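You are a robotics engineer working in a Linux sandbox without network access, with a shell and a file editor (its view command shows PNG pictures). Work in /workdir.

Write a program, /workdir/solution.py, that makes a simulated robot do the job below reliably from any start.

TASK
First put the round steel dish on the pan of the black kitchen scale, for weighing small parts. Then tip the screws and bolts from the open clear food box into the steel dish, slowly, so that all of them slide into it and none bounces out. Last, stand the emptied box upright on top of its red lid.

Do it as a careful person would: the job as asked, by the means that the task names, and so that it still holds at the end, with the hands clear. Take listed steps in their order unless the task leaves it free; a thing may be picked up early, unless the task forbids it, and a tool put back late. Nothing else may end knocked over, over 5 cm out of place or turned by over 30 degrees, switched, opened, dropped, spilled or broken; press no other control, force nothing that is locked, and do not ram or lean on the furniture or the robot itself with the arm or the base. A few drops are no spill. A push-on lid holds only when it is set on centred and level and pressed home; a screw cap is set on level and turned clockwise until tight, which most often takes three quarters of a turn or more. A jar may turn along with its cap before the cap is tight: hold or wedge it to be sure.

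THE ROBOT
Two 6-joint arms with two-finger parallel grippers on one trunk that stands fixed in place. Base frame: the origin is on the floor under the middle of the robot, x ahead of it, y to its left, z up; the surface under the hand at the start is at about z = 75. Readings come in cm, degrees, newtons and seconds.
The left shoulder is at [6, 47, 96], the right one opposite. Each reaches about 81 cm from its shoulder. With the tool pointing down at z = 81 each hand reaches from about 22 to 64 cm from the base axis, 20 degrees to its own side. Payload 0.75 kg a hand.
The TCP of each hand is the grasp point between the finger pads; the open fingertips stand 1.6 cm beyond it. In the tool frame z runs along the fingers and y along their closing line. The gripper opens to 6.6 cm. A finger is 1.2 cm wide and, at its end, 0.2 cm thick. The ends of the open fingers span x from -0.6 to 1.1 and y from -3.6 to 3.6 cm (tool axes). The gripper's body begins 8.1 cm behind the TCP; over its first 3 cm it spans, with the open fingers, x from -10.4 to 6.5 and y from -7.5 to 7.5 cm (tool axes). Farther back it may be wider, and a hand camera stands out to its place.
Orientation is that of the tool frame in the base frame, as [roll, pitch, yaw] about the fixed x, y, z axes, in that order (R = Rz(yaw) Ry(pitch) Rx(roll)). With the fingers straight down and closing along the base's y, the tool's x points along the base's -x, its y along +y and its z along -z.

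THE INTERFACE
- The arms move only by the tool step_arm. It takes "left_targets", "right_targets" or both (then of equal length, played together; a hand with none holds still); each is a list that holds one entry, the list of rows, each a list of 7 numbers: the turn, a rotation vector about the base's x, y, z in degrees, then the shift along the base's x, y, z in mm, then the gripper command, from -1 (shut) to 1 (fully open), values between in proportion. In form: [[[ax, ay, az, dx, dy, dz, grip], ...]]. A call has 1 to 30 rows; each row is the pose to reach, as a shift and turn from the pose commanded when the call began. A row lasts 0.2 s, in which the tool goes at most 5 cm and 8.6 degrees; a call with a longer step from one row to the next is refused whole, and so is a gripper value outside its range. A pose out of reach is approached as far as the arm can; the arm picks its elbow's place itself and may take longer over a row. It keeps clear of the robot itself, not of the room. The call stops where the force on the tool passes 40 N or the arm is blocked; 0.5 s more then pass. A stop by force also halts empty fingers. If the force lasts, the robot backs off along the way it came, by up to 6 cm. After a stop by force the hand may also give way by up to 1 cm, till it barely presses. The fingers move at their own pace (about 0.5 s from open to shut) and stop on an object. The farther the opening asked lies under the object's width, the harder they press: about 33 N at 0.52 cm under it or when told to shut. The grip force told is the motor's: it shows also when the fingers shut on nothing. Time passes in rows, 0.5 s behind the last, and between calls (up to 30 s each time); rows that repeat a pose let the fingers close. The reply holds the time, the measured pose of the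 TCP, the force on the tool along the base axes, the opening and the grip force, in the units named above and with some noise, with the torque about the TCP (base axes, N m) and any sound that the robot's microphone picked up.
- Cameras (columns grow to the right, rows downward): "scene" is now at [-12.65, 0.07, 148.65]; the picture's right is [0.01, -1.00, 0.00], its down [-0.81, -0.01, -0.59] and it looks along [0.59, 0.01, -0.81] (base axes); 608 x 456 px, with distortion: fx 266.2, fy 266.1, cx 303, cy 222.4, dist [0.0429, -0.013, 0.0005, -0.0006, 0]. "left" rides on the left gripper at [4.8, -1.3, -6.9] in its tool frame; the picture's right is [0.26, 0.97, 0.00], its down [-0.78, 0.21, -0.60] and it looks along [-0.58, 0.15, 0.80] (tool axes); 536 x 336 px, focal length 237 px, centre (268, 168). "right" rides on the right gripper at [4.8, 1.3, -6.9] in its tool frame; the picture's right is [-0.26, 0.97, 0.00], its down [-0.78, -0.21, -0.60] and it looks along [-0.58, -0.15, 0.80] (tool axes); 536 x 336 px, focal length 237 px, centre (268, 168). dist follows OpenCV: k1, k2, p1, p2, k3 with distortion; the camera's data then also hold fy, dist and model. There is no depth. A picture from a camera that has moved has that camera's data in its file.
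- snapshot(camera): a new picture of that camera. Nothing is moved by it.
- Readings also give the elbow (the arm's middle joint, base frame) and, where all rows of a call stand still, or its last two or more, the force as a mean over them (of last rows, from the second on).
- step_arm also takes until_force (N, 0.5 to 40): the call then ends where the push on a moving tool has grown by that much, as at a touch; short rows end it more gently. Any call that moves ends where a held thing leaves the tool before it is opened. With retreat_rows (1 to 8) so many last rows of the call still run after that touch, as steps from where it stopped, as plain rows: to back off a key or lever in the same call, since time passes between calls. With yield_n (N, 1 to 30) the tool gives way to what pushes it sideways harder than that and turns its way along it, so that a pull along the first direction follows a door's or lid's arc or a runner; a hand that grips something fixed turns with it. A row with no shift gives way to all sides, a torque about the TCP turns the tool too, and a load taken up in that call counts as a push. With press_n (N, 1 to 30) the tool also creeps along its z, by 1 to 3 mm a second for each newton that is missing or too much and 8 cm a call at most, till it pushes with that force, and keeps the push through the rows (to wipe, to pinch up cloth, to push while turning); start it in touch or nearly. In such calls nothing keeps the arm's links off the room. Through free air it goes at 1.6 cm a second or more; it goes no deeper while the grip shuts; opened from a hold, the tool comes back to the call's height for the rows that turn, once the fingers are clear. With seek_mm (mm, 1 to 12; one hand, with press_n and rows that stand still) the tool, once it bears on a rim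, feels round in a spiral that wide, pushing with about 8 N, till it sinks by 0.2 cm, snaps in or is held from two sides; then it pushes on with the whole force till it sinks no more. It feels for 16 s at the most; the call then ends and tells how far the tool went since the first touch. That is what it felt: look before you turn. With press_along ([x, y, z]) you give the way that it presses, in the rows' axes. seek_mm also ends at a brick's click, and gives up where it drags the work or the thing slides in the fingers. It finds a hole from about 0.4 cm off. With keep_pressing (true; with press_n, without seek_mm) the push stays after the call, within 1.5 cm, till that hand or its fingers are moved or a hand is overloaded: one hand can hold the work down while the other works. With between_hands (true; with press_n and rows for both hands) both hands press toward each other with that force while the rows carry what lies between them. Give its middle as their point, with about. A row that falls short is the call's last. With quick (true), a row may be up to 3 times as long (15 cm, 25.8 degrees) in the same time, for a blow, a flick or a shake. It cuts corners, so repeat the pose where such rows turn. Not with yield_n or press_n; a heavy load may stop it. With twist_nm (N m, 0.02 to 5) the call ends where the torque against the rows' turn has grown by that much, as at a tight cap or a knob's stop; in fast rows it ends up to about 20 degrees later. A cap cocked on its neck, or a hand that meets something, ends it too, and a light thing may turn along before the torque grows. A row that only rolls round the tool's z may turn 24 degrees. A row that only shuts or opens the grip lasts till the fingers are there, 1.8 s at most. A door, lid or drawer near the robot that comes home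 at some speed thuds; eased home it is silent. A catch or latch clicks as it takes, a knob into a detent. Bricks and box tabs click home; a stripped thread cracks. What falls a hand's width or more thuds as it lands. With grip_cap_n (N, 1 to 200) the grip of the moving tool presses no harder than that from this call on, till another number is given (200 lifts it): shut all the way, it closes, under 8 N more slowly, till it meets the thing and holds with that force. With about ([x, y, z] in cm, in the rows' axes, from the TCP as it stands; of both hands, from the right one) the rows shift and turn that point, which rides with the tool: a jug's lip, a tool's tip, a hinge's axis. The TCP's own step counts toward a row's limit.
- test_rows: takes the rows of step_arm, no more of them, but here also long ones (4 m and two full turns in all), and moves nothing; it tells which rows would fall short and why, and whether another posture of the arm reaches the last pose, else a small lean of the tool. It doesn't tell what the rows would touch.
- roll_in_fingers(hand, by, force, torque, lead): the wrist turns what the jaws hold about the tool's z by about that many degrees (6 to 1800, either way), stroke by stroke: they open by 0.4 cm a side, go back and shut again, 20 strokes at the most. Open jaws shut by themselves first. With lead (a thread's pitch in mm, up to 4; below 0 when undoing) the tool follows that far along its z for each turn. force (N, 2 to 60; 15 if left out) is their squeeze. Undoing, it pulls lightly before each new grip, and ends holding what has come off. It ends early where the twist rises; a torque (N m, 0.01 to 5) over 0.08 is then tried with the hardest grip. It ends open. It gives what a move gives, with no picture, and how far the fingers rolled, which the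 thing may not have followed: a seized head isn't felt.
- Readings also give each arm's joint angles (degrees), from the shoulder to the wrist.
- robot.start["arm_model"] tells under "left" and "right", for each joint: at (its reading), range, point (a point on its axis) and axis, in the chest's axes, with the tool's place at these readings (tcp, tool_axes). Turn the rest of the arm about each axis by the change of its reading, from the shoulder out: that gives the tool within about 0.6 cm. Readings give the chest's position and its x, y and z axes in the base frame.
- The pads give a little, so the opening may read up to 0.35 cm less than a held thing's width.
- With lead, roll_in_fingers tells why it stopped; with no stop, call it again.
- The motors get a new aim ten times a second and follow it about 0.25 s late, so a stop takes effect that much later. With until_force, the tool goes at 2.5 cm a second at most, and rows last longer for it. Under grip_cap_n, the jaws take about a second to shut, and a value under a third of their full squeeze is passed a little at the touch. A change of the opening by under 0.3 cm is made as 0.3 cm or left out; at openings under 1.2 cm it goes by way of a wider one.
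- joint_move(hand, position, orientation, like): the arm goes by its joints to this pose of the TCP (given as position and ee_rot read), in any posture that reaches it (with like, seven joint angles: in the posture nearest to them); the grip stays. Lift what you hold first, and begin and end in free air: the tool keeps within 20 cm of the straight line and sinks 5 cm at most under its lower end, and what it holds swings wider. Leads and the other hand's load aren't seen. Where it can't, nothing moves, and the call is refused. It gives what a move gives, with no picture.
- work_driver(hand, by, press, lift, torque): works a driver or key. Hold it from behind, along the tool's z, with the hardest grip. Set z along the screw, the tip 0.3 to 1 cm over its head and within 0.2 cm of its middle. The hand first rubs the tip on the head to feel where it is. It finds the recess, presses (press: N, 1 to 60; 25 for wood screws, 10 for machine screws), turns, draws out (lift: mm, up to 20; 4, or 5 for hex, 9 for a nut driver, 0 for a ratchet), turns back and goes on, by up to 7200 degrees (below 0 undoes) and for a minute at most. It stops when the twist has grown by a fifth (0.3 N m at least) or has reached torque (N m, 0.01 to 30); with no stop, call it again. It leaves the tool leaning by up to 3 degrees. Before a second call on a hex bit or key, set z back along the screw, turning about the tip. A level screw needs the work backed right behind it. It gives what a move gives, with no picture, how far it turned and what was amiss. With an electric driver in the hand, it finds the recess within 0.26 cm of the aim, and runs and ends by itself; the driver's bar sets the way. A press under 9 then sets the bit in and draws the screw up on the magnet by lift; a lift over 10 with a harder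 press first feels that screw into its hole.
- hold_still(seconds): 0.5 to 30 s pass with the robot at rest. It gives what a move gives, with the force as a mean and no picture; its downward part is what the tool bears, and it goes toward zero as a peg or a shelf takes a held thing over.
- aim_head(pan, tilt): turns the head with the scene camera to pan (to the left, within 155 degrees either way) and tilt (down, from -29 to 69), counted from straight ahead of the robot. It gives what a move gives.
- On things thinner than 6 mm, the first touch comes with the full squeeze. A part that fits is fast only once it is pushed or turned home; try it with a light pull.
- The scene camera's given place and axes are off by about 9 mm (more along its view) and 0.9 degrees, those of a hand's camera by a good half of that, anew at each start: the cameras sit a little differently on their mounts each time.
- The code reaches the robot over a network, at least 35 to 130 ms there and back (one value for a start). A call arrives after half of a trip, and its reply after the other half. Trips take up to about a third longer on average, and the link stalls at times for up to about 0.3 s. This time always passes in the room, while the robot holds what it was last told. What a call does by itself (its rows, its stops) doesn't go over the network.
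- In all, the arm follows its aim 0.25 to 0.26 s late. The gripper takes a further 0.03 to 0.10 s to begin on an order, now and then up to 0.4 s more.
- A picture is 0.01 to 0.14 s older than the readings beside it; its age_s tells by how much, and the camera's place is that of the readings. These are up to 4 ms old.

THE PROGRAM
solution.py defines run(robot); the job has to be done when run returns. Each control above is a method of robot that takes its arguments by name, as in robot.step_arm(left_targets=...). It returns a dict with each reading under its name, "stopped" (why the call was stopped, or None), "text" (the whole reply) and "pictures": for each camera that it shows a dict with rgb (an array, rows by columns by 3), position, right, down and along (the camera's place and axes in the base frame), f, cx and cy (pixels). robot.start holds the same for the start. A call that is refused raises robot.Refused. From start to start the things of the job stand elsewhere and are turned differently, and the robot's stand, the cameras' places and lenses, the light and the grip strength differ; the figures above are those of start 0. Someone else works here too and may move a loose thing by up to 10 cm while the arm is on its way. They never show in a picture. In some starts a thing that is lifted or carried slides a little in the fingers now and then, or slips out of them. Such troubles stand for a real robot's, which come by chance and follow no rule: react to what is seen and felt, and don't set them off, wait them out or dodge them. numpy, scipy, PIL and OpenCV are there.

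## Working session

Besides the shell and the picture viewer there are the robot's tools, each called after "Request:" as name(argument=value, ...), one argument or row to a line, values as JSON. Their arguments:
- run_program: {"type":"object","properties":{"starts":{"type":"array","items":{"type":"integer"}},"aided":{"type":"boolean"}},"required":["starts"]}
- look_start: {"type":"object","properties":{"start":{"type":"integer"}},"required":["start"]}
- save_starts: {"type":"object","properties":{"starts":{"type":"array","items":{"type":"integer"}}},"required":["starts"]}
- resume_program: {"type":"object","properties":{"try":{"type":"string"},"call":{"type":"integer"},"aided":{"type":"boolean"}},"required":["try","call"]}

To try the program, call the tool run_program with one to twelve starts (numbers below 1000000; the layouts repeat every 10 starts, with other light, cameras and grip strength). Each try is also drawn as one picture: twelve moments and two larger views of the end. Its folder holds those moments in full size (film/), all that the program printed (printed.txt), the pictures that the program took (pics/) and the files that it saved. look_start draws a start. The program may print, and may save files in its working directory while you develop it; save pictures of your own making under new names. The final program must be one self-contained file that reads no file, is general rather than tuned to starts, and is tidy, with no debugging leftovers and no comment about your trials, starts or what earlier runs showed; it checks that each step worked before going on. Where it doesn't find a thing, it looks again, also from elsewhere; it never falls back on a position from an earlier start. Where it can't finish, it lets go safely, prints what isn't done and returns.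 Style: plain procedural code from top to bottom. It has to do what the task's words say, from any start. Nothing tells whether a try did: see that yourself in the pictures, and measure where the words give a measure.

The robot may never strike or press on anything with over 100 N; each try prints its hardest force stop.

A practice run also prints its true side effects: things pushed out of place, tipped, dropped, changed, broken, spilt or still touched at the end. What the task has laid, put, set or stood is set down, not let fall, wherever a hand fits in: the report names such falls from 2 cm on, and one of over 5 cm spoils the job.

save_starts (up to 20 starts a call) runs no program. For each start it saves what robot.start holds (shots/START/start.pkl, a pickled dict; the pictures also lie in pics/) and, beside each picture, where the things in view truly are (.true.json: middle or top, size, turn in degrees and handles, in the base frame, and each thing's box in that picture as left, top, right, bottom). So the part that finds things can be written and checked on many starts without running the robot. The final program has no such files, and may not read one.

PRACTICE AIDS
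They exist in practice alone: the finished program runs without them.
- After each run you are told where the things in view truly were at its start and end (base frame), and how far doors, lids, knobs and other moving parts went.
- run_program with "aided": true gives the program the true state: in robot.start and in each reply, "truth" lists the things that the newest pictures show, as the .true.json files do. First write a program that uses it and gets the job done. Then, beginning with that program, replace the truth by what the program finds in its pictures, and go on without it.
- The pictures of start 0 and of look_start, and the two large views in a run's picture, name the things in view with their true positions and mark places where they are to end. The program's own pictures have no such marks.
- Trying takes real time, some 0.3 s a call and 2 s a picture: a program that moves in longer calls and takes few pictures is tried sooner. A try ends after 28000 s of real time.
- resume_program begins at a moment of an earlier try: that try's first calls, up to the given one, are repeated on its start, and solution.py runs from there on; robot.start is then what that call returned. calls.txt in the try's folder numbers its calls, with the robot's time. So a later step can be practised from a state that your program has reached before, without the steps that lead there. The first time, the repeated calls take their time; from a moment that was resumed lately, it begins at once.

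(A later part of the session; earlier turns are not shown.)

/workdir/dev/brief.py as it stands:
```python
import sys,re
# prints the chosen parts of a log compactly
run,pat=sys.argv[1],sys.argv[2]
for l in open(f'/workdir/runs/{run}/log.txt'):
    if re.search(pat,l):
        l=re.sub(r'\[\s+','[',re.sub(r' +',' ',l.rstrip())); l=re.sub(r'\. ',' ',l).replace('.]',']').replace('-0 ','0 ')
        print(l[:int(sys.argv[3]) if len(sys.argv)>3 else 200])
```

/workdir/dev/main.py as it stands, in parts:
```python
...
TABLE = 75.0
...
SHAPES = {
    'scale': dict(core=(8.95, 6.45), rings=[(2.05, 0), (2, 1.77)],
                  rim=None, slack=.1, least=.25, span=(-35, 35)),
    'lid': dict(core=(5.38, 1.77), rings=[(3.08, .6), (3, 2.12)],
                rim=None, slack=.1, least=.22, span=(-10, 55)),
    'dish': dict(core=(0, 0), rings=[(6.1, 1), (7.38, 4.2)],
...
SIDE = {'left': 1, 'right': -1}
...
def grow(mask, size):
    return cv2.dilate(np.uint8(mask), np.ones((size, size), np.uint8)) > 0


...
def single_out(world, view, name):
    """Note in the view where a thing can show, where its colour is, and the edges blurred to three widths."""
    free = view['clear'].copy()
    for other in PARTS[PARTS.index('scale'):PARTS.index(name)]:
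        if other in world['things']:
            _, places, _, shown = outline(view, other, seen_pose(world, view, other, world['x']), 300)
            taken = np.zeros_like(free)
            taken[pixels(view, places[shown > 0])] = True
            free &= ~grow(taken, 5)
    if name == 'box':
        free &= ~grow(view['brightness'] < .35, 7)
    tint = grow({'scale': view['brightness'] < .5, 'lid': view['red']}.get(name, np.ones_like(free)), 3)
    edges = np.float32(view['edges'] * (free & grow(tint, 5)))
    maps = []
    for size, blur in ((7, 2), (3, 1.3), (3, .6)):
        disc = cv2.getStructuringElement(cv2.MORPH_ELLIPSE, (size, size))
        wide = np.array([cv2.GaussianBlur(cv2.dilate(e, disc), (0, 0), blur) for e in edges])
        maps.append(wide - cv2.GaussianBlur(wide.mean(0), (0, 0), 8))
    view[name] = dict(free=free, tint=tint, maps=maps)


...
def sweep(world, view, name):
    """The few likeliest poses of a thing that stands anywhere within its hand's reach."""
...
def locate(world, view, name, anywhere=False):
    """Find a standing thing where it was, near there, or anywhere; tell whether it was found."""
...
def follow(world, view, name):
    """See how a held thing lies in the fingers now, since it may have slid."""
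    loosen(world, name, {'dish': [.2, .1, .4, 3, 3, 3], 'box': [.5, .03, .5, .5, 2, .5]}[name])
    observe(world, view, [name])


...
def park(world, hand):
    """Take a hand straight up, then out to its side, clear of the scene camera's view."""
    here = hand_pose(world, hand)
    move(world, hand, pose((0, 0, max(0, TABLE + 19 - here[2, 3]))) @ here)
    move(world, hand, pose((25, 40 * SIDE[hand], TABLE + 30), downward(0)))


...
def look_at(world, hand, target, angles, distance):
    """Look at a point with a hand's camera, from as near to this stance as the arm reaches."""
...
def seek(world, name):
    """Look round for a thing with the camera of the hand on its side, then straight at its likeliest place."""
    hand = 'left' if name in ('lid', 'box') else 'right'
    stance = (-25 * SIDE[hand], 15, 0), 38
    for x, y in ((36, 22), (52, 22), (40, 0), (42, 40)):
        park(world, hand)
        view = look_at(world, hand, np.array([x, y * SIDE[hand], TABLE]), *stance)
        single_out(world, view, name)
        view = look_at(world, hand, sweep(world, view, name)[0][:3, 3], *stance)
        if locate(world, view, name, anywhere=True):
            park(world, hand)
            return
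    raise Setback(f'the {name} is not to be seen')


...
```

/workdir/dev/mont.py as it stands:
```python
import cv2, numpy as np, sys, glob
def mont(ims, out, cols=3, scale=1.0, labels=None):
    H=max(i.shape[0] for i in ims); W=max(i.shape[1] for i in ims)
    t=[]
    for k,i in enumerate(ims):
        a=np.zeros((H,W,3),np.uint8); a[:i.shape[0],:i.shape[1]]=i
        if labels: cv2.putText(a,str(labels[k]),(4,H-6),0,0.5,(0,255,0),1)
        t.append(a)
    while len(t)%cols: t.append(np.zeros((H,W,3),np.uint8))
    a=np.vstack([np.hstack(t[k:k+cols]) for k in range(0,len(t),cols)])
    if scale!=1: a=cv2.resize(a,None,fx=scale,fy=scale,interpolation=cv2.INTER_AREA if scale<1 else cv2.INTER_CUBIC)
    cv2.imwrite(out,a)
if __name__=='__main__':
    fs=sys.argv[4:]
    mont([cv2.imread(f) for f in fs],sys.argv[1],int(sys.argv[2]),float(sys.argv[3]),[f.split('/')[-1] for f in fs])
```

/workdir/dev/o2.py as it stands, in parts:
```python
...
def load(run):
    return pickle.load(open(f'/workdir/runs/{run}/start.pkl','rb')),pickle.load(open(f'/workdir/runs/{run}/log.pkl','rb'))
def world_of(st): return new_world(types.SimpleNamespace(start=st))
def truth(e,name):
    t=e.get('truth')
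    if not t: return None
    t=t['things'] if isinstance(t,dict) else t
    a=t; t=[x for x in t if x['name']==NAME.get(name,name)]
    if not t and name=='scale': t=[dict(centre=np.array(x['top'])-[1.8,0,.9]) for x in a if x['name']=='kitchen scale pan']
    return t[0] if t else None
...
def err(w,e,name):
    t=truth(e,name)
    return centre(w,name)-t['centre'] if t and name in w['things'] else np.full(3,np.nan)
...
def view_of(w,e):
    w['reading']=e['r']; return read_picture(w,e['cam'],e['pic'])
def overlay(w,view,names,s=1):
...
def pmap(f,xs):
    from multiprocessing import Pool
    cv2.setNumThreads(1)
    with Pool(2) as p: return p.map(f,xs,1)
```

View /workdir/runs/017_start64/film.png

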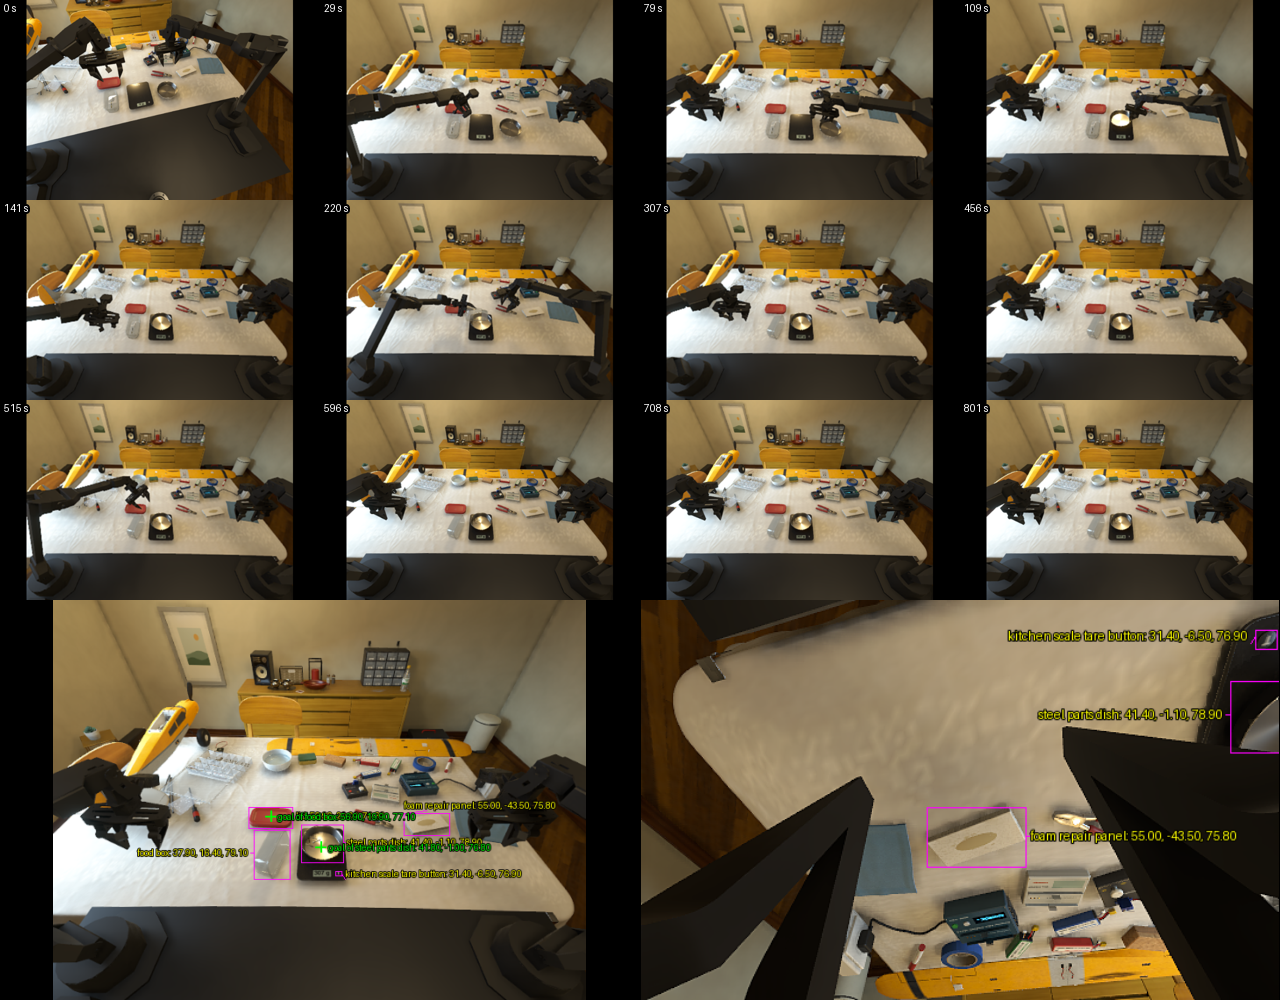

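```bash
cd /workdir; cat dev/o2.py; cat dev/v6.py; cat dev/v3.py; cat dev/v3s.py
```

```text
import sys,pickle,time,cv2,numpy as np,types,copy
sys.path.insert(0,'/workdir/dev')
import main
from main import *
from mont import mont
np.set_printoptions(precision=2,suppress=True,linewidth=200)
NAME={'scale':'kitchen scale','lid':'lid','dish':'steel parts dish','box':'food box'}
HALF={'scale':.9,'lid':1.3,'dish':2.1,'box':3.05}
def load(run):
    return pickle.load(open(f'/workdir/runs/{run}/start.pkl','rb')),pickle.load(open(f'/workdir/runs/{run}/log.pkl','rb'))
def world_of(st): return new_world(types.SimpleNamespace(start=st))
def truth(e,name):
    t=e.get('truth')
    if not t: return None
    t=t['things'] if isinstance(t,dict) else t
    a=t; t=[x for x in t if x['name']==NAME.get(name,name)]
    if not t and name=='scale': t=[dict(centre=np.array(x['top'])-[1.8,0,.9]) for x in a if x['name']=='kitchen scale pan']
    return t[0] if t else None
def centre(w,name): return (thing_pose(w,name)@[0,0,HALF[name],1])[:3]
def err(w,e,name):
    t=truth(e,name)
    return centre(w,name)-t['centre'] if t and name in w['things'] else np.full(3,np.nan)
def tc(L,e,name):
    i=[k for k,x in enumerate(L) if x is e][0]
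    for x in sorted(range(len(L)),key=lambda k:abs(k-i)):
        t=truth(L[x],name)
        if t: return np.array(t['centre'])
def clone(w): return dict(w,**{k:w[k].copy() for k in ('x','P','things','holder')})
def view_of(w,e):
    w['reading']=e['r']; return read_picture(w,e['cam'],e['pic'])
def overlay(w,view,names,s=1):
    im=view['rgb'][...,::-1].copy()
    if s!=1: im=cv2.resize(im,None,fx=s,fy=s,interpolation=cv2.INTER_CUBIC)
    for name in names:
        if name not in w['things']: continue
        _,uv,_,shown=outline(view,name,seen_pose(w,view,name,w['x']),80)
        shown=shown>0
        for k,u in zip(np.nonzero(shown)[0],uv[shown]):
            cv2.circle(im,tuple(np.rint(((u+.5)*s-.5)*16).astype(int)),12,[(0,255,0),(255,0,255),(0,0,255),(255,255,0),(255,0,0)][k//80],-1,cv2.LINE_AA,4)
    return im
RUNS=['007_start%d'%k for k in (10,12,13,14,15,16)]+['006_start%d'%k for k in (7,8,9,11)]
def pmap(f,xs):
    from multiprocessing import Pool
    cv2.setNumThreads(1)
    with Pool(2) as p: return p.map(f,xs,1)
# replays every logged look from the belief it had, with the present code; prints qualities and errors by kind of look
import sys,glob,os,collections; sys.path.insert(0,'/workdir/dev')
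from o2 import *
import main as M
RUNS=sorted(os.path.basename(os.path.dirname(p)) for p in glob.glob('/workdir/runs/01[01]_*/log.pkl'))+['012_start30','013_start32','013_start35','013_start36','015_start46','015_start47']
def job(run):
    st,L=load(run); res=[]
    for i,e in enumerate(L):
        w=world_of(st); w.update({k:v.copy() for k,v in e['w'].items()}); tag=e['tag']
        if not (tag=='survey' or tag.startswith(('calibrate','pick_up/close_in','set_on_seat'))): continue
        v=view_of(w,e); Q={}
        oq=M.quality
        def q(w_,v_,n,x): Q[n]=oq(w_,v_,n,x); return Q[n]
        M.quality=q
        if tag=='survey':
            names=list(SHAPES); [M.locate(w,v,n,True) for n in names]; tag+='0' if i==0 else ''
        elif tag.startswith('calibrate'): names=M.observe(w,v,list(SHAPES))
        elif tag.startswith('pick_up'): names=['dish' if e['cam']=='right' else 'box']; M.locate(w,v,names[0])
        else:
            n=list(w['holder'])[0]; M.follow(w,v,n); names=[n,SEATS[n][0]]; M.locate(w,v,names[1])
        M.quality=oq
        for n in names: res.append((tag.split('/')[0],n,Q[n],np.linalg.norm(err(w,e,n)),run,i))
    return res
if __name__=='__main__':
    R=sum(pmap(job,RUNS),[]); G=collections.defaultdict(list)
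    for r in R: G[r[:2]].append(r[2:])
    for k,g in sorted(G.items()):
        q=np.array([x[0] for x in g]); er=np.array([x[1] for x in g])
        print(k,len(g),'q min %.2f p10 %.2f med %.2f'%(q.min(),np.percentile(q,10),np.median(q)),g[q.argmin()][2:],'err med %.1f max %.1f'%(np.nanmedian(er),np.nanmax(er)),g[np.nanargmax(er)][2:])
# true against false fits in sweeps, with more candidates than the program takes
import sys,glob,os; sys.path.insert(0,'/workdir/dev')
from o2 import *
import main as M, inspect
exec(inspect.getsource(M.sweep).replace('range(3)','range(7)').replace('def sweep','def sweep7'),M.__dict__)
RUNS=sorted(os.path.basename(os.path.dirname(p)) for p in glob.glob('/workdir/runs/01[0-35]_*/log.pkl'))
def cands(w,v,e,L,name):
    M.single_out(w,v,name); out=[]
    for T in M.sweep7(w,v,name):
        t=clone(w); M.believe_standing(t,name,T,2); x=M.search(t,v,[name]); t['x']=x
        ed,sh=M.support(v,name,M.seen_pose(t,v,name,x),2,120)
        out.append((ed,sh,centre(t,name),M.heading(M.thing_pose(t,name)),centre(t,name)-tc(L,e,name)))
    return out
def job(run):
    st,L=load(run); res=[]
    e=L[0]; w=world_of(st); v=view_of(w,e)
    for name in SHAPES:
        res.append((run,0,name,cands(w,v,e,L,name)))
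        M.locate(w,v,name,True)
    return res
if __name__=='__main__':
    R=sum(pmap(job,RUNS),[]); pickle.dump(R,open('/workdir/dev/v3.pkl','wb'))
import pickle,numpy as np,sys
np.set_printoptions(precision=2,suppress=True,linewidth=200)
R=pickle.load(open('/workdir/dev/'+(sys.argv[1] if len(sys.argv)>1 else 'v3.pkl'),'rb'))
for name in ('scale','lid','dish','box'):
  for label,f in (('q.2',lambda c:c[0]/(c[1]+.2)),('q1',lambda c:c[0]/(c[1]+1)),('edge',lambda c:c[0])):
    rows=[]
    for run,i,n,C in R:
        if n!=name: continue
        good=[np.linalg.norm(c[4][:2])<6.2 for c in C]
        T=[f(c) for c,g in zip(C[:3],good) if g]; F=[(f(c),tuple(c[2].round()[:2].tolist())) for c,g in zip(C,good) if not g]
        rows.append((max(T+[0]),*max(F+[(1e-3,())]),run[4:],i))
    if not rows: continue
    rows.sort(key=lambda r:r[0]/r[1])
    print(name,label,'n',len(rows),'true min %.2f med %.2f'%(min(r[0] for r in rows),np.median([r[0] for r in rows])),'false max %.2f med %.2f'%(max(r[1] for r in rows),np.median([r[1] for r in rows])),'worst',[(round(float(r[0]/r[1]),2),*r[2:]) for r in rows[:3]])
```

```bash
cd /workdir; export OMP_NUM_THREADS=1; cat > dev/v9.py <<'E'
# box looks only: true cases and the false ones of 017_start64, with and without a red mask
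import sys,glob,os,collections,inspect; sys.path.insert(0,'/workdir/dev')
from o2 import *
import main as M
SRC=inspect.getsource(M.single_out)
def variant(k):
    s=SRC
    if k: s=s.replace("free &= ~grow(view['brightness'] < .35, 7)",f"free &= ~grow(view['brightness'] < .35, 7) & ~grow(view['red'], {k})")
    exec(s,M.__dict__)
RUNS=sorted(os.path.basename(os.path.dirname(p)) for p in glob.glob('/workdir/runs/011_*/log.pkl'))+['017_start64','016_start53','016_start54','017_start65']
def job(a):
    run,k=a; variant(k)
    st,L=load(run); res=[]
    for i,e in enumerate(L):
        w=world_of(st); w.update({k:v.copy() for k,v in e['w'].items()}); tag=e['tag']
        last=i==len(L)-1; bad=run in('017_start64','016_start53') and i>=24 and not w['holder']
        held=tag.startswith('set_on_seat') and 'box' in w['holder']
        if bad and (tag.startswith('calibrate') or (e['cam']=='right') or ('seek' in tag and 'after' not in e)): continue
        if not(last or bad or held): continue
        v=view_of(w,e); Q=[]
        oq=M.quality
        def q(w_,v_,n,x):
            r=oq(w_,v_,n,x)
            if n=='box': Q.append(r)
            return r
        M.quality=q
        if tag=='survey': ok=[M.locate(w,v,n,True) for n in SHAPES][-1]
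        elif held: M.follow(w,v,'box'); ok=Q[0]>.17
        else: ok=M.locate(w,v,'box','seek' in tag)
        M.quality=oq
        res.append((run,i,'bad' if bad else 'held' if held else 'last',e['cam'],ok,max(Q),err(w,e,'box')))
    return res
if __name__=='__main__':
    for k in map(int,sys.argv[1:]):
        R=sum(pmap(job,[(r,k) for r in RUNS]),[])
        print('mask',k)
        for kind in('last','held'):
            g=[r for r in R if r[2]==kind]
            print(kind,len(g),'ok',sum(r[4] for r in g),'q',np.sort([r[5] for r in g])[[0,1,2,len(g)//2]],'err',np.sort([np.linalg.norm(r[6]) for r in g if r[6][0]==r[6][0]])[::-1][:6])
        print('bad',' '.join(f"{r[0][-2:]}/{r[1]}{r[3][0]}:{r[5]*100:.0f}{'!' if r[4] else ''}" for r in R if r[2]=='bad'))
E
time python3 dev/v9.py 0 3 7
```

```text
mask 0
last 12 ok 12 q [0.39 0.4  0.41 0.44] err [0.61 0.54 0.51 0.48 0.39 0.38]
held 11 ok 11 q [0.29 0.3  0.31 0.33] err [0.65 0.61 0.59 0.57 0.54 0.54]
bad 64/24s:20! 64/25l:16 64/27l:23! 64/28l:13 64/30l:22! 64/31l:13 64/33l:24! 64/34l:15 64/36l:24! 64/37s:21 64/39l:28! 64/47l:31! 64/48l:29! 64/49l:26! 64/50s:20 64/52l:34! 64/53l:35! 64/54l:23 64/56l:39! 64/57l:29! 64/58l:29! 64/59s:19 64/61l:28! 53/24l:17 53/26l:24! 53/27s:18 53/29l:25! 53/30l:14 53/32l:25! 53/33l:14 53/35l:24! 53/36l:13 53/38l:34! 53/39l:18 53/41l:33! 53/42s:19 53/44l:22! 53/45l:13 53/47l:24! 53/48l:13 53/50l:25! 53/51l:14 53/53l:24! 53/54l:14 53/56l:25! 53/57s:18 53/59l:26! 53/60l:13 53/62l:25! 53/63l:13 53/65l:25! 53/66l:13 53/68l:27! 53/69l:13 53/71l:25! 53/72s:19 53/74l:26! 53/75l:13 53/77l:24! 53/78l:13 53/80l:23! 53/81l:13 53/83l:24! 53/84l:12 53/86l:25!
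mask 3
last 12 ok 12 q [0.36 0.36 0.36 0.41] err [0.63 0.56 0.51 0.51 0.44 0.38]
held 11 ok 11 q [0.22 0.24 0.25 0.3 ] err [0.65 0.62 0.61 0.61 0.51 0.51]
bad 64/24s:20! 64/25l:11 64/27l:17 64/28l:12 64/30l:20 64/31l:13 64/33l:18! 64/34l:15 64/36l:20! 64/37s:20 64/39l:17 64/47l:12 64/48l:12 64/49l:11 64/50s:20 64/52l:10 64/53l:14 64/54l:14 64/56l:19 64/57l:15 64/58l:11 64/59s:20 64/61l:17 53/24l:16 53/26l:18 53/27s:25 53/29l:16 53/30l:13 53/32l:16 53/33l:12 53/35l:17 53/36l:12 53/38l:27 53/39l:15 53/41l:27 53/42s:18 53/44l:14 53/45l:12 53/47l:17 53/48l:14 53/50l:15 53/51l:14 53/53l:15 53/54l:13 53/56l:14 53/57s:18 53/59l:15 53/60l:14 53/62l:15 53/63l:12 53/65l:14 53/66l:13 53/68l:16 53/69l:14 53/71l:16 53/72s:25 53/74l:16 53/75l:12 53/77l:15 53/78l:12 53/80l:16 53/81l:11 53/83l:17 53/84l:11 53/86l:14
mask 7
last 12 ok 12 q [0.36 0.37 0.37 0.41] err [0.63 0.58 0.52 0.51 0.45 0.44]
held 11 ok 11 q [0.22 0.24 0.25 0.3 ] err [0.65 0.61 0.59 0.57 0.52 0.51]
bad 64/24s:20! 64/25l:12 64/27l:17 64/28l:12 64/30l:20 64/31l:13 64/33l:18! 64/34l:15 64/36l:20! 64/37s:20 64/39l:19 64/47l:14 64/48l:12 64/49l:13 64/50s:21 64/52l:14 64/53l:13 64/54l:15 64/56l:19 64/57l:12 64/58l:13 64/59s:19 64/61l:15 53/24l:16 53/26l:18 53/27s:25 53/29l:16 53/30l:13 53/32l:16 53/33l:13 53/35l:17 53/36l:12 53/38l:28! 53/39l:15 53/41l:27 53/42s:17 53/44l:14 53/45l:12 53/47l:17 53/48l:15 53/50l:15 53/51l:15 53/53l:15 53/54l:14 53/56l:15 53/57s:24 53/59l:16 53/60l:13 53/62l:15 53/63l:12 53/65l:15 53/66l:10 53/68l:16 53/69l:14 53/71l:17 53/72s:25 53/74l:17 53/75l:13 53/77l:16 53/78l:12 53/80l:16 53/81l:13 53/83l:17 53/84l:11 53/86l:14
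real	7m29.035s
user	12m8.852s
sys	0m10.265s
```

```bash
cd /workdir; export OMP_NUM_THREADS=1; python3 - <<'E'
p='dev/main.py'; s=open(p).read()
a='''        free &= ~grow(view['brightness'] < .35, 7)
'''
b='''        # The edges of the dark hands, and of the lid with its like shape, easily pass for the clear box.
        free &= ~grow(view['brightness'] < .35, 7) & ~grow(view['red'] & (name not in world['holder']), 3)
'''
assert s.count(a)==1
open(p,'w').write(s.replace(a,b))
E
time python3 dev/v6.py
```

```text
('calibrate', 'box') 134 q min 0.17 p10 0.21 med 0.31 ('013_start32', 7) err med 0.5 max 2.3 ('011_start27', 1)
('calibrate', 'dish') 77 q min 0.24 p10 0.32 med 0.43 ('011_start24', 5) err med 0.7 max 3.0 ('013_start35', 2)
('calibrate', 'lid') 111 q min 0.25 p10 0.45 med 0.57 ('010_start14', 6) err med 0.7 max 3.6 ('013_start35', 1)
('calibrate', 'scale') 129 q min 0.26 p10 0.39 med 0.47 ('011_start26', 1) err med 0.7 max 3.0 ('011_start27', 1)
('pick_up', 'box') 44 q min 0.15 p10 0.20 med 0.25 ('013_start35', 22) err med 0.3 max 1.4 ('015_start46', 19)
('pick_up', 'dish') 52 q min 0.33 p10 0.40 med 0.48 ('015_start46', 15) err med 0.4 max 0.9 ('015_start47', 12)
('set_on_seat', 'box') 21 q min 0.27 p10 0.29 med 0.33 ('010_start14', 24) err med 0.5 max 1.0 ('012_start30', 28)
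('set_on_seat', 'dish') 21 q min 0.45 p10 0.47 med 0.50 ('011_start24', 11) err med 0.8 max 1.9 ('015_start46', 17)
('set_on_seat', 'lid') 21 q min 0.39 p10 0.40 med 0.42 ('010_start12', 24) err med 0.4 max 0.9 ('015_start46', 30)
('set_on_seat', 'scale') 21 q min 0.42 p10 0.42 med 0.43 ('011_start27', 11) err med 0.3 max 0.9 ('015_start46', 17)
('survey', 'box') 45 q min 0.11 p10 0.13 med 0.16 ('013_start32', 15) err med 0.4 max 1.1 ('010_start11', 25)
('survey', 'dish') 45 q min 0.14 p10 0.16 med 0.19 ('011_start29', 25) err med 0.3 max 0.9 ('015_start47', 16)
('survey', 'lid') 45 q min 0.15 p10 0.19 med 0.64 ('010_start12', 26) err med 0.4 max 0.8 ('010_start11', 25)
('survey', 'scale') 45 q min 0.11 p10 0.18 med 0.24 ('012_start30', 29) err med 0.5 max 1.0 ('015_start46', 31)
('survey0', 'box') 20 q min 0.15 p10 0.16 med 0.32 ('015_start47', 0) err med 2.1 max 3.7 ('013_start35', 0)
('survey0', 'dish') 20 q min 0.15 p10 0.16 med 0.17 ('011_start21', 0) err med 2.5 max 4.3 ('013_start35', 0)
('survey0', 'lid') 20 q min 0.63 p10 0.64 med 0.66 ('011_start24', 0) err med 2.4 max 4.4 ('013_start35', 0)
('survey0', 'scale') 20 q min 0.12 p10 0.45 med 0.56 ('011_start20', 0) err med 2.7 max 4.6 ('013_start35', 0)
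real	4m47.660s
user	9m20.232s
sys	0m7.474s
```

```bash
cd /workdir; export OMP_NUM_THREADS=1; cat > dev/v10.py <<'E'
import sys,glob,os,collections; sys.path.insert(0,'/workdir/dev')
from o2 import *
import main as M
RUNS=sorted(os.path.basename(os.path.dirname(p)) for p in glob.glob('/workdir/runs/01[01237]_*/log.pkl') if '64' not in p and '68' not in p)
def job(run):
    st,L=load(run); res=[]
    for i,e in enumerate(L):
        if not(e['tag']=='pick_up/close_in' and e['cam']=='left'): continue
        w=world_of(st); w.update({k:v.copy() for k,v in e['w'].items()})
        v=view_of(w,e); Q=[]; oq=M.quality
        def q(w_,v_,n,x): Q.append(oq(w_,v_,n,x)); return Q[-1]
        M.quality=q; ok=M.locate(w,v,'box'); M.quality=oq
        res.append((round(float(Q[0]),2),round(float(Q[1]),2),bool(ok),run,i,err(w,e,'box')))
    return res
if __name__=='__main__':
    R=sorted(sum(pmap(job,RUNS),[]),key=lambda r:r[0]); print(len(R),R[len(R)//2])
    for r in R[:14]: print(r)
E
time python3 dev/v10.py
```

```text
89 (0.23, 0.24, True, '010_start15', 14, array([ 0.38, -0.21,  0.05]))
(-0.02, 0.16, False, '013_start33', 24, array([17.44,  7.96, -1.48]))
(-0.02, 0.19, False, '013_start33', 48, array([16.58,  8.44, -1.08]))
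(-0.01, 0.19, False, '013_start33', 28, array([16.31,  8.08, -1.03]))
(-0.01, 0.21, False, '013_start33', 35, array([16.35,  8.26, -1.02]))
(-0.01, 0.2, False, '013_start33', 41, array([16.37,  8.13, -1.04]))
(0.01, 0.16, False, '013_start33', 20, array([16.4 ,  8.19, -1.03]))
(0.02, 0.16, False, '013_start33', 32, array([18.86,  8.7 ,  0.77]))
(0.02, 0.18, False, '013_start33', 45, array([18.82,  8.84,  0.8 ]))
(0.07, 0.11, False, '013_start33', 39, array([-14.21,  34.99,  -1.05]))
(0.09, 0.17, False, '013_start33', 37, array([20.51, 12.38, -1.39]))
(0.12, 0.2, False, '013_start33', 50, array([20.53, 12.3 , -1.36]))
(0.13, 0.17, False, '013_start33', 18, array([ 2.93,  8.62, -1.05]))
(0.13, 0.14, False, '013_start33', 21, array([20.04, 13.73, -1.39]))
(0.13, 0.14, False, '013_start33', 29, array([20.46, 12.62, -1.6 ]))
real	0m36.913s
user	1m9.846s
sys	0m1.602s
```

```bash
cd /workdir; export OMP_NUM_THREADS=1; sed -i "s/if '64' not in p and '68' not in p/if not any(k in p for k in ('t64','t68','t33'))/" dev/v10.py; time python3 dev/v10.py; grep -h -A1 'LOOK left pick_up/close_in$' runs/011_*/log.txt | grep -o 'locate [A-Za-z]* b[0-9]* b[0-9]*' | sort | head -20
```

```text
63 (0.25, 0.22, True, '017_start62', 23, array([-0.32, -0.11,  0.05]))
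(0.16, 0.19, False, '012_start30', 17, array([-0.59, -0.34,  0.06]))
(0.17, 0.17, True, '013_start37', 24, array([-0.27, -0.01,  0.05]))
(0.18, 0.23, True, '011_start22', 13, array([0.13, 0.02, 0.05]))
(0.18, 0.21, True, '011_start29', 13, array([ 0.45, -0.1 ,  0.05]))
(0.18, 0.18, True, '013_start35', 15, array([ 0.18, -0.01,  0.06]))
(0.18, 0.17, True, '013_start37', 26, array([-0.26, -0.  ,  0.05]))
(0.18, 0.17, True, '013_start37', 39, array([-0.34, -0.24,  0.05]))
(0.19, 0.2, True, '011_start26', 13, array([ 0.19, -0.22,  0.05]))
(0.19, 0.18, True, '013_start31', 18, array([ 0.23, -0.1 ,  0.06]))
(0.19, 0.24, True, '013_start31', 19, array([ 0.22, -0.1 ,  0.06]))
(0.19, 0.2, True, '017_start65', 27, array([-0.1 ,  0.01,  0.05]))
(0.2, 0.22, True, '010_start15', 13, array([ 0.4 , -0.17,  0.05]))
(0.2, 0.19, True, '011_start21', 13, array([ 0.17, -0.07,  0.06]))
(0.2, 0.15, True, '013_start35', 22, array([0.02, 0.07, 0.05]))
locate True b26 b26
locate True b27 b27
locate True b27 b28
locate True b29 b22
locate True b29 b26
locate True b29 b29
locate True b29 b30
locate True b30 b27
locate True b30 b29
locate True b31 b30
locate True b32 b31
locate True b32 b32
locate True b32 b33
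locate True b33 b31
locate True b33 b32
locate True b33 b32
locate True b34 b33
locate True b34 b34
locate True b35 b34
locate True b38 b38
real	0m29.209s
user	0m55.235s
sys	0m1.626s
```

```bash
cd /workdir; export OMP_NUM_THREADS=1; cat > dev/v11.py <<'E'
import sys; sys.path.insert(0,'/workdir/dev')
from o2 import *
import main as M
ims=[]
for run,i in (('012_start30',17),('011_start22',13),('013_start37',26),('017_start64',56),('017_start64',52),('017_start64',33)):
    st,L=load(run); e=L[i]; w=world_of(st); w.update({k:v.copy() for k,v in e['after'].items()})
    v=view_of(w,e); M.single_out(w,v,'box')
    im=overlay(w,v,['box']); im[~v['box']['free']]//=2; ims.append(im)
cv2.imwrite('/tmp/a.png',np.vstack([np.hstack(ims[:3]),np.hstack(ims[3:])]))
E
python3 dev/v11.py
```

```text
(no output)
```

View /tmp/a.png

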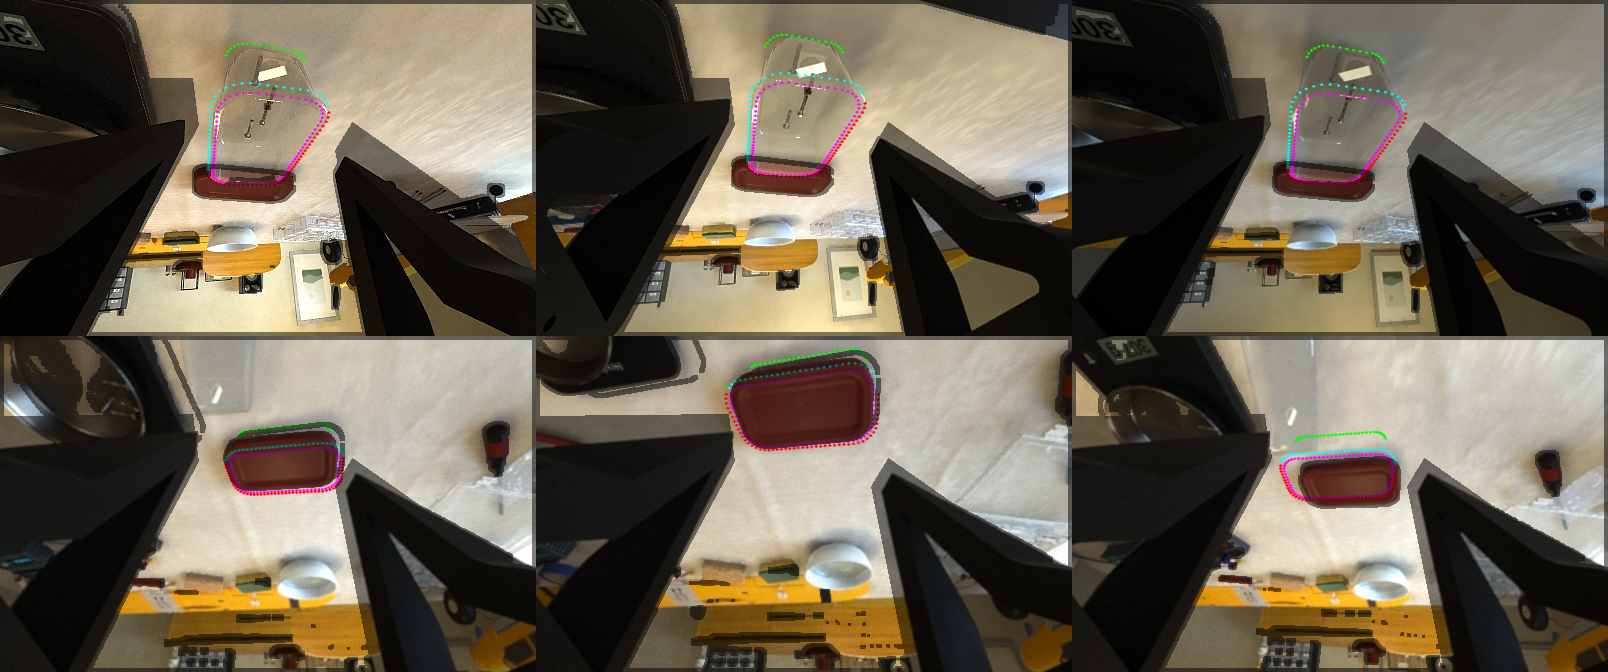

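```bash
cd /workdir; export OMP_NUM_THREADS=1; python3 - <<'E'
p='dev/main.py'; s=open(p).read()
a='''        free &= ~grow(view['brightness'] < .35, 7) & ~grow(view['red'] & (name not in world['holder']), 3)
'''
b='''        red = grow(view['red'], 9)
        free &= ~grow(view['brightness'] < .35, 7) & ~(red & grow(~red, 15))
'''
assert s.count(a)==1
open(p,'w').write(s.replace(a,b))
E
sed -i "s/for r in R\[:14\]/for r in R[:6]/" dev/v10.py; python3 dev/v10.py;  time python3 dev/v9.py 0
```

```text
63 (0.3, 0.3, True, '010_start11', 14, array([-0.05,  0.41,  0.05]))
(0.17, 0.22, False, '010_start15', 13, array([ 0.16, -0.16,  0.05]))
(0.19, 0.16, True, '013_start37', 39, array([-0.31, -0.24,  0.05]))
(0.2, 0.24, True, '011_start22', 13, array([-0.02, -0.08,  0.05]))
(0.21, 0.23, True, '011_start26', 13, array([ 0.25, -0.25,  0.05]))
(0.22, 0.16, True, '013_start31', 18, array([ 0.23, -0.1 ,  0.06]))
(0.23, 0.23, True, '012_start30', 17, array([-0.39, -0.37,  0.06]))
mask 0
last 12 ok 12 q [0.36 0.36 0.38 0.41] err [0.62 0.58 0.55 0.51 0.49 0.44]
held 11 ok 11 q [0.26 0.26 0.27 0.32] err [0.65 0.62 0.59 0.58 0.51 0.51]
bad 64/24s:20! 64/25l:11 64/27l:24! 64/28l:13 64/30l:23! 64/31l:14 64/33l:25! 64/34l:16 64/36l:25! 64/37s:20 64/39l:22 64/47l:17 64/48l:21! 64/49l:20 64/50s:20 64/52l:21! 64/53l:18 64/54l:15 64/56l:26! 64/57l:18! 64/58l:14 64/59s:20 64/61l:24! 53/24l:18 53/26l:25! 53/27s:18 53/29l:25! 53/30l:15 53/32l:26! 53/33l:15 53/35l:24! 53/36l:14 53/38l:34! 53/39l:17 53/41l:35! 53/42s:18 53/44l:26! 53/45l:14 53/47l:27! 53/48l:15 53/50l:26! 53/51l:15 53/53l:24! 53/54l:13 53/56l:25! 53/57s:18 53/59l:26! 53/60l:14 53/62l:25! 53/63l:14 53/65l:26! 53/66l:14 53/68l:29! 53/69l:15 53/71l:25! 53/72s:18 53/74l:27! 53/75l:15 53/77l:24! 53/78l:14 53/80l:25! 53/81l:15 53/83l:24!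 53/84l:12 53/86l:26!
real	2m44.866s
user	4m24.053s
sys	0m2.982s
```

```bash
cd /workdir; export OMP_NUM_THREADS=1; python3 - <<'E'
p='dev/main.py'; s=open(p).read()
def rep(a,b):
    global s
    assert s.count(a)==1,a
    s=s.replace(a,b)
rep('''        # The edges of the dark hands, and of the lid with its like shape, easily pass for the clear box.
        red = grow(view['red'], 9)
        free &= ~grow(view['brightness'] < .35, 7) & ~(red & grow(~red, 15))
''','''        free &= ~grow(view['brightness'] < .35, 7)
''')
rep('''    hand = 'left' if name in ('lid', 'box') else 'right'
    stance = (-25 * SIDE[hand], 15, 0), 38
    for x, y in ((36, 22), (52, 22), (40, 0), (42, 40)):
        park(world, hand)
        view = look_at(world, hand, np.array([x, y * SIDE[hand], TABLE]), *stance)
        single_out(world, view, name)
        view = look_at(world, hand, sweep(world, view, name)[0][:3, 3], *stance)
        if locate(world, view, name, anywhere=True):
''','''    def glance(target):
        view = look_at(world, hand, target, (-25 * SIDE[hand], 15, 0), 38)
        if name == 'box':
            # From close by, the edges of the lid would pass for the rim of the box.
            view['clear'] &= ~grow(view['red'], 3)
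        return view

    hand = 'left' if name in ('lid', 'box') else 'right'
    for x, y in ((36, 22), (52, 22), (40, 0), (42, 40)):
        park(world, hand)
        view = glance(np.array([x, y * SIDE[hand], TABLE]))
        single_out(world, view, name)
        if locate(world, glance(sweep(world, view, name)[0][:3, 3]), name, anywhere=True):
''')
open(p,'w').write(s)
E
python3 dev/v10.py
cat > dev/v12.py <<'E'
# second looks of seek for the box, masked as seek does it
import sys,glob,os; sys.path.insert(0,'/workdir/dev')
from o2 import *
import main as M
RUNS=sorted(os.path.basename(os.path.dirname(p)) for p in glob.glob('/workdir/runs/01[3567]_*/log.pkl'))
def job(run):
    st,L=load(run); res=[]
    for i,e in enumerate(L):
        if not('seek' in e['tag'] and e['cam']=='left' and 'after' in e) or len(res)>=4: continue
        w=world_of(st); w.update({k:v.copy() for k,v in e['w'].items()})
        if 'lid' not in w['things']: continue
        v=view_of(w,e); v['clear']&=~grow(v['red'],3); Q=[]; oq=M.quality
        def q(w_,v_,n,x): Q.append(oq(w_,v_,n,x)); return Q[-1]
        M.quality=q; ok=M.locate(w,v,'box',True); M.quality=oq; t=truth(e,'box')
        res.append((run,i,bool(ok),np.array(Q),err(w,e,'box'),t and t['tilt']))
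    return res
if __name__=='__main__':
    for r in sum(pmap(job,RUNS),[]): print(*r)
E
time python3 dev/v12.py
```

```text
63 (0.31, 0.31, True, '013_start35', 23, array([0.08, 0.07, 0.05]))
(0.25, 0.26, True, '012_start30', 17, array([-0.39, -0.37,  0.06]))
(0.25, 0.26, True, '013_start35', 15, array([ 0.18, -0.02,  0.06]))
(0.25, 0.27, True, '013_start37', 39, array([-0.31, -0.24,  0.05]))
(0.26, 0.28, True, '010_start15', 13, array([ 0.37, -0.18,  0.05]))
(0.27, 0.28, True, '011_start22', 13, array([-0.03, -0.08,  0.05]))
(0.27, 0.26, True, '011_start26', 13, array([ 0.24, -0.25,  0.05]))
013_start33 19 True [0.15 0.28 0.28 0.18 0.26] [-0.07  0.62 -1.05] 21
013_start33 22 True [0.14 0.23 0.24 0.17 0.28] [-0.13  0.6  -1.05] 21
013_start33 27 True [0.16 0.23 0.25 0.17 0.25] [ 0.64  0.58 -1.05] 21
013_start33 34 True [0.04 0.24 0.25 0.2  0.29] [-0.03  0.65 -1.05] 21
013_start37 4 True [0.4  0.33 0.31] [ 0.65 -0.04  0.05] 0
013_start37 25 True [0.38 0.38 0.38 0.38 0.37] [-0.25 -0.01  0.05] 0
015_start41 20 False [0.12 0.15 0.11 0.2  0.12] [14.    0.1   0.12] 81
015_start41 24 False [0.   0.19 0.13 0.07 0.12] [22.82  7.54  0.27] 81
015_start41 32 False [0.   0.   0.09 0.1  0.13] [-18.47  42.1   -1.05] 81
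015_start41 36 False [0.08 0.14 0.11 0.1  0.14] [23.    8.3  -1.56] 81
015_start42 15 True [0.   0.04 0.37 0.38 0.19] [0.02 0.08 0.05] 0
015_start42 20 True [0.13 0.16 0.37 0.28 0.15] [0.01 0.08 0.05] 0
015_start42 28 False [0.02 0.11 0.16 0.19 0.1 ] [ 0.75  0.59 -2.35] 37
015_start42 33 False [0.08 0.11 0.18 0.14 0.11] [25.42  2.93 -2.1 ] 37
015_start43 15 True [0.   0.04 0.36 0.17 0.21] [0.16 0.1  0.05] 0
015_start43 20 True [0.07 0.17 0.37 0.37 0.09] [0.16 0.12 0.05] 0
015_start45 18 True [0.16 0.18 0.33 0.17 0.21] [0.35 0.37 0.05] 0
015_start48 8 True [0.22 0.31 0.35] [ 32.25 -19.7    0.05] 0
015_start48 26 True [0.   0.   0.24 0.13 0.22] [-1.36 -0.01  0.05] 0
015_start48 37 True [0.   0.   0.29 0.13 0.2 ] [0.15 0.04 0.05] 0
015_start48 40 True [0.3  0.15 0.25 0.14 0.18] [-1.45  0.09  0.05] 0
016_start50 19 True [0.23 0.37 0.38 0.25 0.38] [ 0.35 -0.07  0.05] 0
016_start53 20 False [0.11 0.13 0.16 0.11 0.14] [ 0.29  0.72 -2.96] 81
016_start53 23 False [0.   0.15 0.15 0.27 0.16] [18.29  8.85 -1.05] 81
016_start53 26 False [0.04 0.18 0.13 0.18 0.11] [15.69  4.47 -1.05] 81
016_start53 29 False [0.14 0.16 0.14 0.16 0.11] [18.46  8.72 -1.05] 81
016_start57 8 True [0.25 0.23 0.14] [-0.24 -0.15  0.05] 0
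016_start57 10 False [0.22 0.14 0.1 ] [nan nan nan] 0
016_start57 12 False [0.22 0.15 0.29] [nan nan nan] 0
016_start57 33 True [0.3  0.29 0.3  0.3  0.12] [-0.03 -0.21  0.05] 0
016_start58 8 True [0.29 0.2  0.27] [-0.43 -1.24  0.05] 0
016_start58 28 True [0.29 0.31 0.3  0.3  0.14] [ 0.33 -0.13  0.05] 0
017_start64 27 False [0.17 0.17 0.17 0.17 0.1 ] [-0.28 -0.22 -1.05] 81
017_start64 30 False [0.14 0.14 0.2  0.14 0.1 ] [13.23  3.48 -1.05] 81
017_start64 33 True [0.17 0.17 0.18 0.17 0.13] [13.29  3.48 -1.05] 81
017_start64 36 True [0.18 0.17 0.2  0.12 0.14] [13.27  3.5  -1.05] 81
017_start68 8 True [0.31 0.17 0.12] [-0.02 -0.37  0.05] 0
017_start68 35 True [0.24 0.22 0.22 0.17 0.25] [ 0.97 -0.23  0.05] 0
017_start68 64 True [0.06 0.3  0.3  0.14 0.11] [ 0.38 -0.29  0.05] 0
017_start68 67 False [0.15 0.17 0.17 0.3  0.15] [18.66 -2.17  0.05] 0
real	1m21.424s
user	2m38.167s
sys	0m2.115s
```

```bash
cd /workdir; python3 dev/brief.py 017_start68 'LOOK|locate|observe' 210 | awk '/^#5[4-9]/{f=1} f' | head -70
```

```text
#54 call 324 t541.1 LOOK right pour
 observe ['box'] b25 | box [32.6 3.1 87.5] h-18 t78 ERR [-0.2 -0.1 0.2] true t79 low 78.1
#55 call 328 t547.2 LOOK right pour
 observe ['box'] b25 | box [33.3 4.2 87.9] h-30 t90 ERR [-0.1 -0.1 0.1] true t91 low 78.9
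#56 call 332 t553.2 LOOK right pour
 observe ['box'] b20 | box [34.2 5.2 88.4] h-39 t100 ERR [-0.1 0.1 0 ] true t101 low 79.1
#57 call 336 t559.0 LOOK right pour
 observe ['box'] b20 | box [34.7 6.1 88.6] h-48 t110 ERR [0 0 -0.2] true t111 low 79.4
#58 call 353 t593.1 LOOK right is_empty/look_at_held_box/look_at
 observe ['box'] b32 | box [34 25.3 82.9] h-90 t7 ERR [0.1 -0.6 -0.1] true t10 low 78.5
#59 call 359 t601.8 LOOK right set_on_seat/look_at_held_box/look_at
 observe ['box'] b35 | box [52.3 23.9 83.5] h-91 t1 ERR [0 -0.9 0.1] true t3 low 79.9
#60 call 384 t645.4 LOOK scene survey
 locate True s57 s57 s57 s57 s57 | scale [35.2 3.5 75.9] h-1 t0
 locate True l65 l65 l65 l65 l65 | lid [52.2 24 76.3] h-91 t3 ERR [0.2 -0.9 0 ] true t3 low 75.0
 locate True d49 d53 d52 d23 d20 | dish [36.3 3.6 78.9] h0 t0 ERR [-0.1 -0.4 0 ] true t0 low 76.8
 locate True b29 b29 b29 b29 b14 | box [34 23 78.1] h4 t0 ERR [0.1 -0.6 0.1] true t0 low 75.0
#61 call 389 t657.1 LOOK left pick_up/close_in
 locate True b25 b25 | box [34 23.1 78 ] h4 t0 ERR [0.1 -0.5 0 ] true t0 low 75.0
#62 call 392 t661.1 LOOK left pick_up/close_in
 locate False b0 b17 | box [34 23.1 78 ] h4 t0 ERR [6.5 -3.1 0 ] true t0 low 75.0
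#63 call 399 t672.1 LOOK left pick_up/close_in/seek/look_at
#64 call 402 t677.8 LOOK left pick_up/close_in/seek/look_at
 locate True b6 b30 b22 b19 b22 | box [46.2 24 78 ] h-94 t0 ERR [18.7 -2.2 0 ] true t0 low 75.0
#65 call 409 t692.9 LOOK left pick_up/close_in
 locate False b0 b15 | box [46.2 24 78 ] h-94 t0 ERR [18.7 -2.2 0 ] true t0 low 75.0
#66 call 417 t706.0 LOOK left pick_up/close_in/seek/look_at
#67 call 420 t712.3 LOOK left pick_up/close_in/seek/look_at
 locate True b23 b22 b21 b18 b21 | box [46.2 24 78 ] h-94 t0 ERR [18.7 -2.2 0 ] true t0 low 75.0
#68 call 427 t727.0 LOOK left pick_up/close_in
 locate False b-1 b15 | box [46.2 24 78 ] h-94 t0 ERR [18.7 -2.2 0 ] true t0 low 75.0
#69 call 435 t739.9 LOOK left pick_up/close_in/seek/look_at
#70 call 438 t745.9 LOOK left pick_up/close_in/seek/look_at
 locate True b24 b20 b24 b19 b24 | box [46.2 24 78 ] h-94 t0 ERR [18.7 -2.2 0 ] true t0 low 75.0
#71 call 445 t761.0 LOOK left pick_up/close_in
 locate False b-1 b14 | box [46.2 24 78 ] h-94 t0 ERR [18.7 -2.2 0 ] true t0 low 75.0
#72 call 453 t774.4 LOOK left pick_up/close_in/seek/look_at
#73 call 456 t780.3 LOOK left pick_up/close_in/seek/look_at
 locate True b24 b22 b24 b18 b30 | box [46.2 24 78 ] h-94 t0 ERR [18.7 -2.2 0 ] true t0 low 75.0
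#74 call 465 t795.5 LOOK scene survey
 locate True s57 s56 s14 | scale [35.5 3.7 75.9] h1 t0
 locate True l65 l65 l65 | lid [51.6 24.2 76.4] h-89 t3 ERR [-0.4 -0.7 0.1] true t3 low 75.0
 locate True d51 d20 d20 | dish [35.5 3.4 78.9] h0 t0 ERR [-0.9 -0.6 0 ] true t0 low 76.8
 locate True b34 b17 b19 | box [25.9 24.6 78.1] h7 t0 ERR [-1.6 -1.6 0.1] true t0 low 75.0
#75 call 470 t807.2 LOOK left calibrate/look_at
 observe ['lid', 'dish', 'box'] s18 l34 d30 b24 | scale [34.8 3.7 75.9] h1 t0 ERR [-0.2 -0.3 0 ] true t0 low 75.0 | lid [50.9 24.7 76.1] h-89 t3 ERR [-1.1 -0.2 -0.2] true t3 low 75.0 | dish [35.7 3.7 78.9] h0 t
#76 call 475 t815.7 LOOK left calibrate/look_at
 observe ['scale', 'lid', 'dish'] s26 l55 d39 b0 | scale [34.9 3.1 75.9] h1 t0 ERR [-0.1 -0.9 0 ] true t0 low 75.0 | lid [51 24.1 76.1] h-89 t3 ERR [-1 -0.8 -0.2] true t3 low 75.0 | dish [35.8 3.2 78.9] h0 t0 E
#77 call 481 t825.6 LOOK left calibrate/look_at
 observe ['scale', 'lid', 'dish', 'box'] s26 l60 d40 b35 | scale [35.3 3.8 75.9] h0 t0 ERR [0.3 -0.2 0 ] true t0 low 75.0 | lid [51.6 24.6 76.2] h-90 t3 ERR [-0.4 -0.3 -0.1] true t3 low 75.0 | dish [36.2 3.9 78
#78 call 486 t833.7 LOOK left calibrate/look_at
 observe ['lid', 'dish', 'box'] s25 l65 d42 b22 | scale [35.3 3.7 75.9] h0 t0 ERR [0.3 -0.3 0 ] true t0 low 75.0 | lid [51.6 24.5 76.2] h-90 t3 ERR [-0.4 -0.4 -0.1] true t3 low 75.0 | dish [36.2 3.8 78.9] h0 t0
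#79 call 494 t847.1 LOOK right calibrate/look_at
 observe ['scale', 'lid', 'dish'] s33 l59 d48 b15 | scale [35.3 3.8 75.9] h0 t0 ERR [0.3 -0.2 0 ] true t0 low 75.0 | lid [51.7 24.7 76.2] h-90 t3 ERR [-0.3 -0.2 -0.1] true t3 low 75.0 | dish [36.3 3.9 78.9] h0 
#80 call 499 t855.7 LOOK right calibrate/look_at
 observe ['scale', 'lid', 'dish', 'box'] s39 l43 d41 b29 | scale [34.8 3.7 75.9] h0 t0 ERR [-0.2 -0.3 0 ] true t0 low 75.0 | lid [51.4 24.4 76.2] h-90 t3 ERR [-0.6 -0.5 -0.1] true t3 low 75.0 | dish [35.9 3.7 7
#81 call 503 t861.5 LOOK right calibrate/look_at
 observe ['scale', 'dish', 'box'] s37 l0 d59 b22 | scale [34.7 3.7 75.9] h0 t0 ERR [-0.3 -0.3 0 ] true t0 low 75.0 | lid [51.4 24.4 76.2] h-90 t3 ERR [-0.6 -0.5 -0.1] true t3 low 75.0 | dish [35.9 3.8 78.9] h0 
#82 call 511 t875.1 LOOK left pick_up/close_in
 locate True b26 b27 | box [27.2 25.8 78 ] h6 t0 ERR [-0.3 -0.4 0 ] true t0 low 75.0
#83 call 514 t879.0 LOOK left pick_up/close_in
 locate True b30 b30 | box [27.3 25.8 78 ] h5 t0 ERR [-0.2 -0.4 0 ] true t0 low 75.0
#84 call 527 t902.7 LOOK right set_on_seat/look_at_held_box/look_at
 observe ['box'] b34 | box [52.1 24.3 83 ] h-91 t1 ERR [0 -0.5 0.2] true t0 low 79.8
 locate True l39 l42 | lid [51.9 24.3 76.2] h-91 t3 ERR [-0.1 -0.6 -0.1] true t3 low 75.0
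#85 call 545 t933.5 LOOK scene survey
 locate True s57 s57 s57 s57 s13 | scale [35.1 3.7 75.9] h0 t0
 locate True l35 l35 l35 l20 l35 | lid [51.9 24.3 76.2] h-91 t3 ERR [0 -0.6 -0.1] true t3 low 75.0
 locate True d52 d52 d52 d21 d22 | dish [36.2 3.7 78.9] h0 t0 ERR [-0.2 -0.3 0 ] true t0 low 76.8
 locate True b42 b42 b42 b19 b12 | box [52 24.2 80.1] h-92 t0 ERR [0.1 -0.4 0.1] true t2 low 76.7
```

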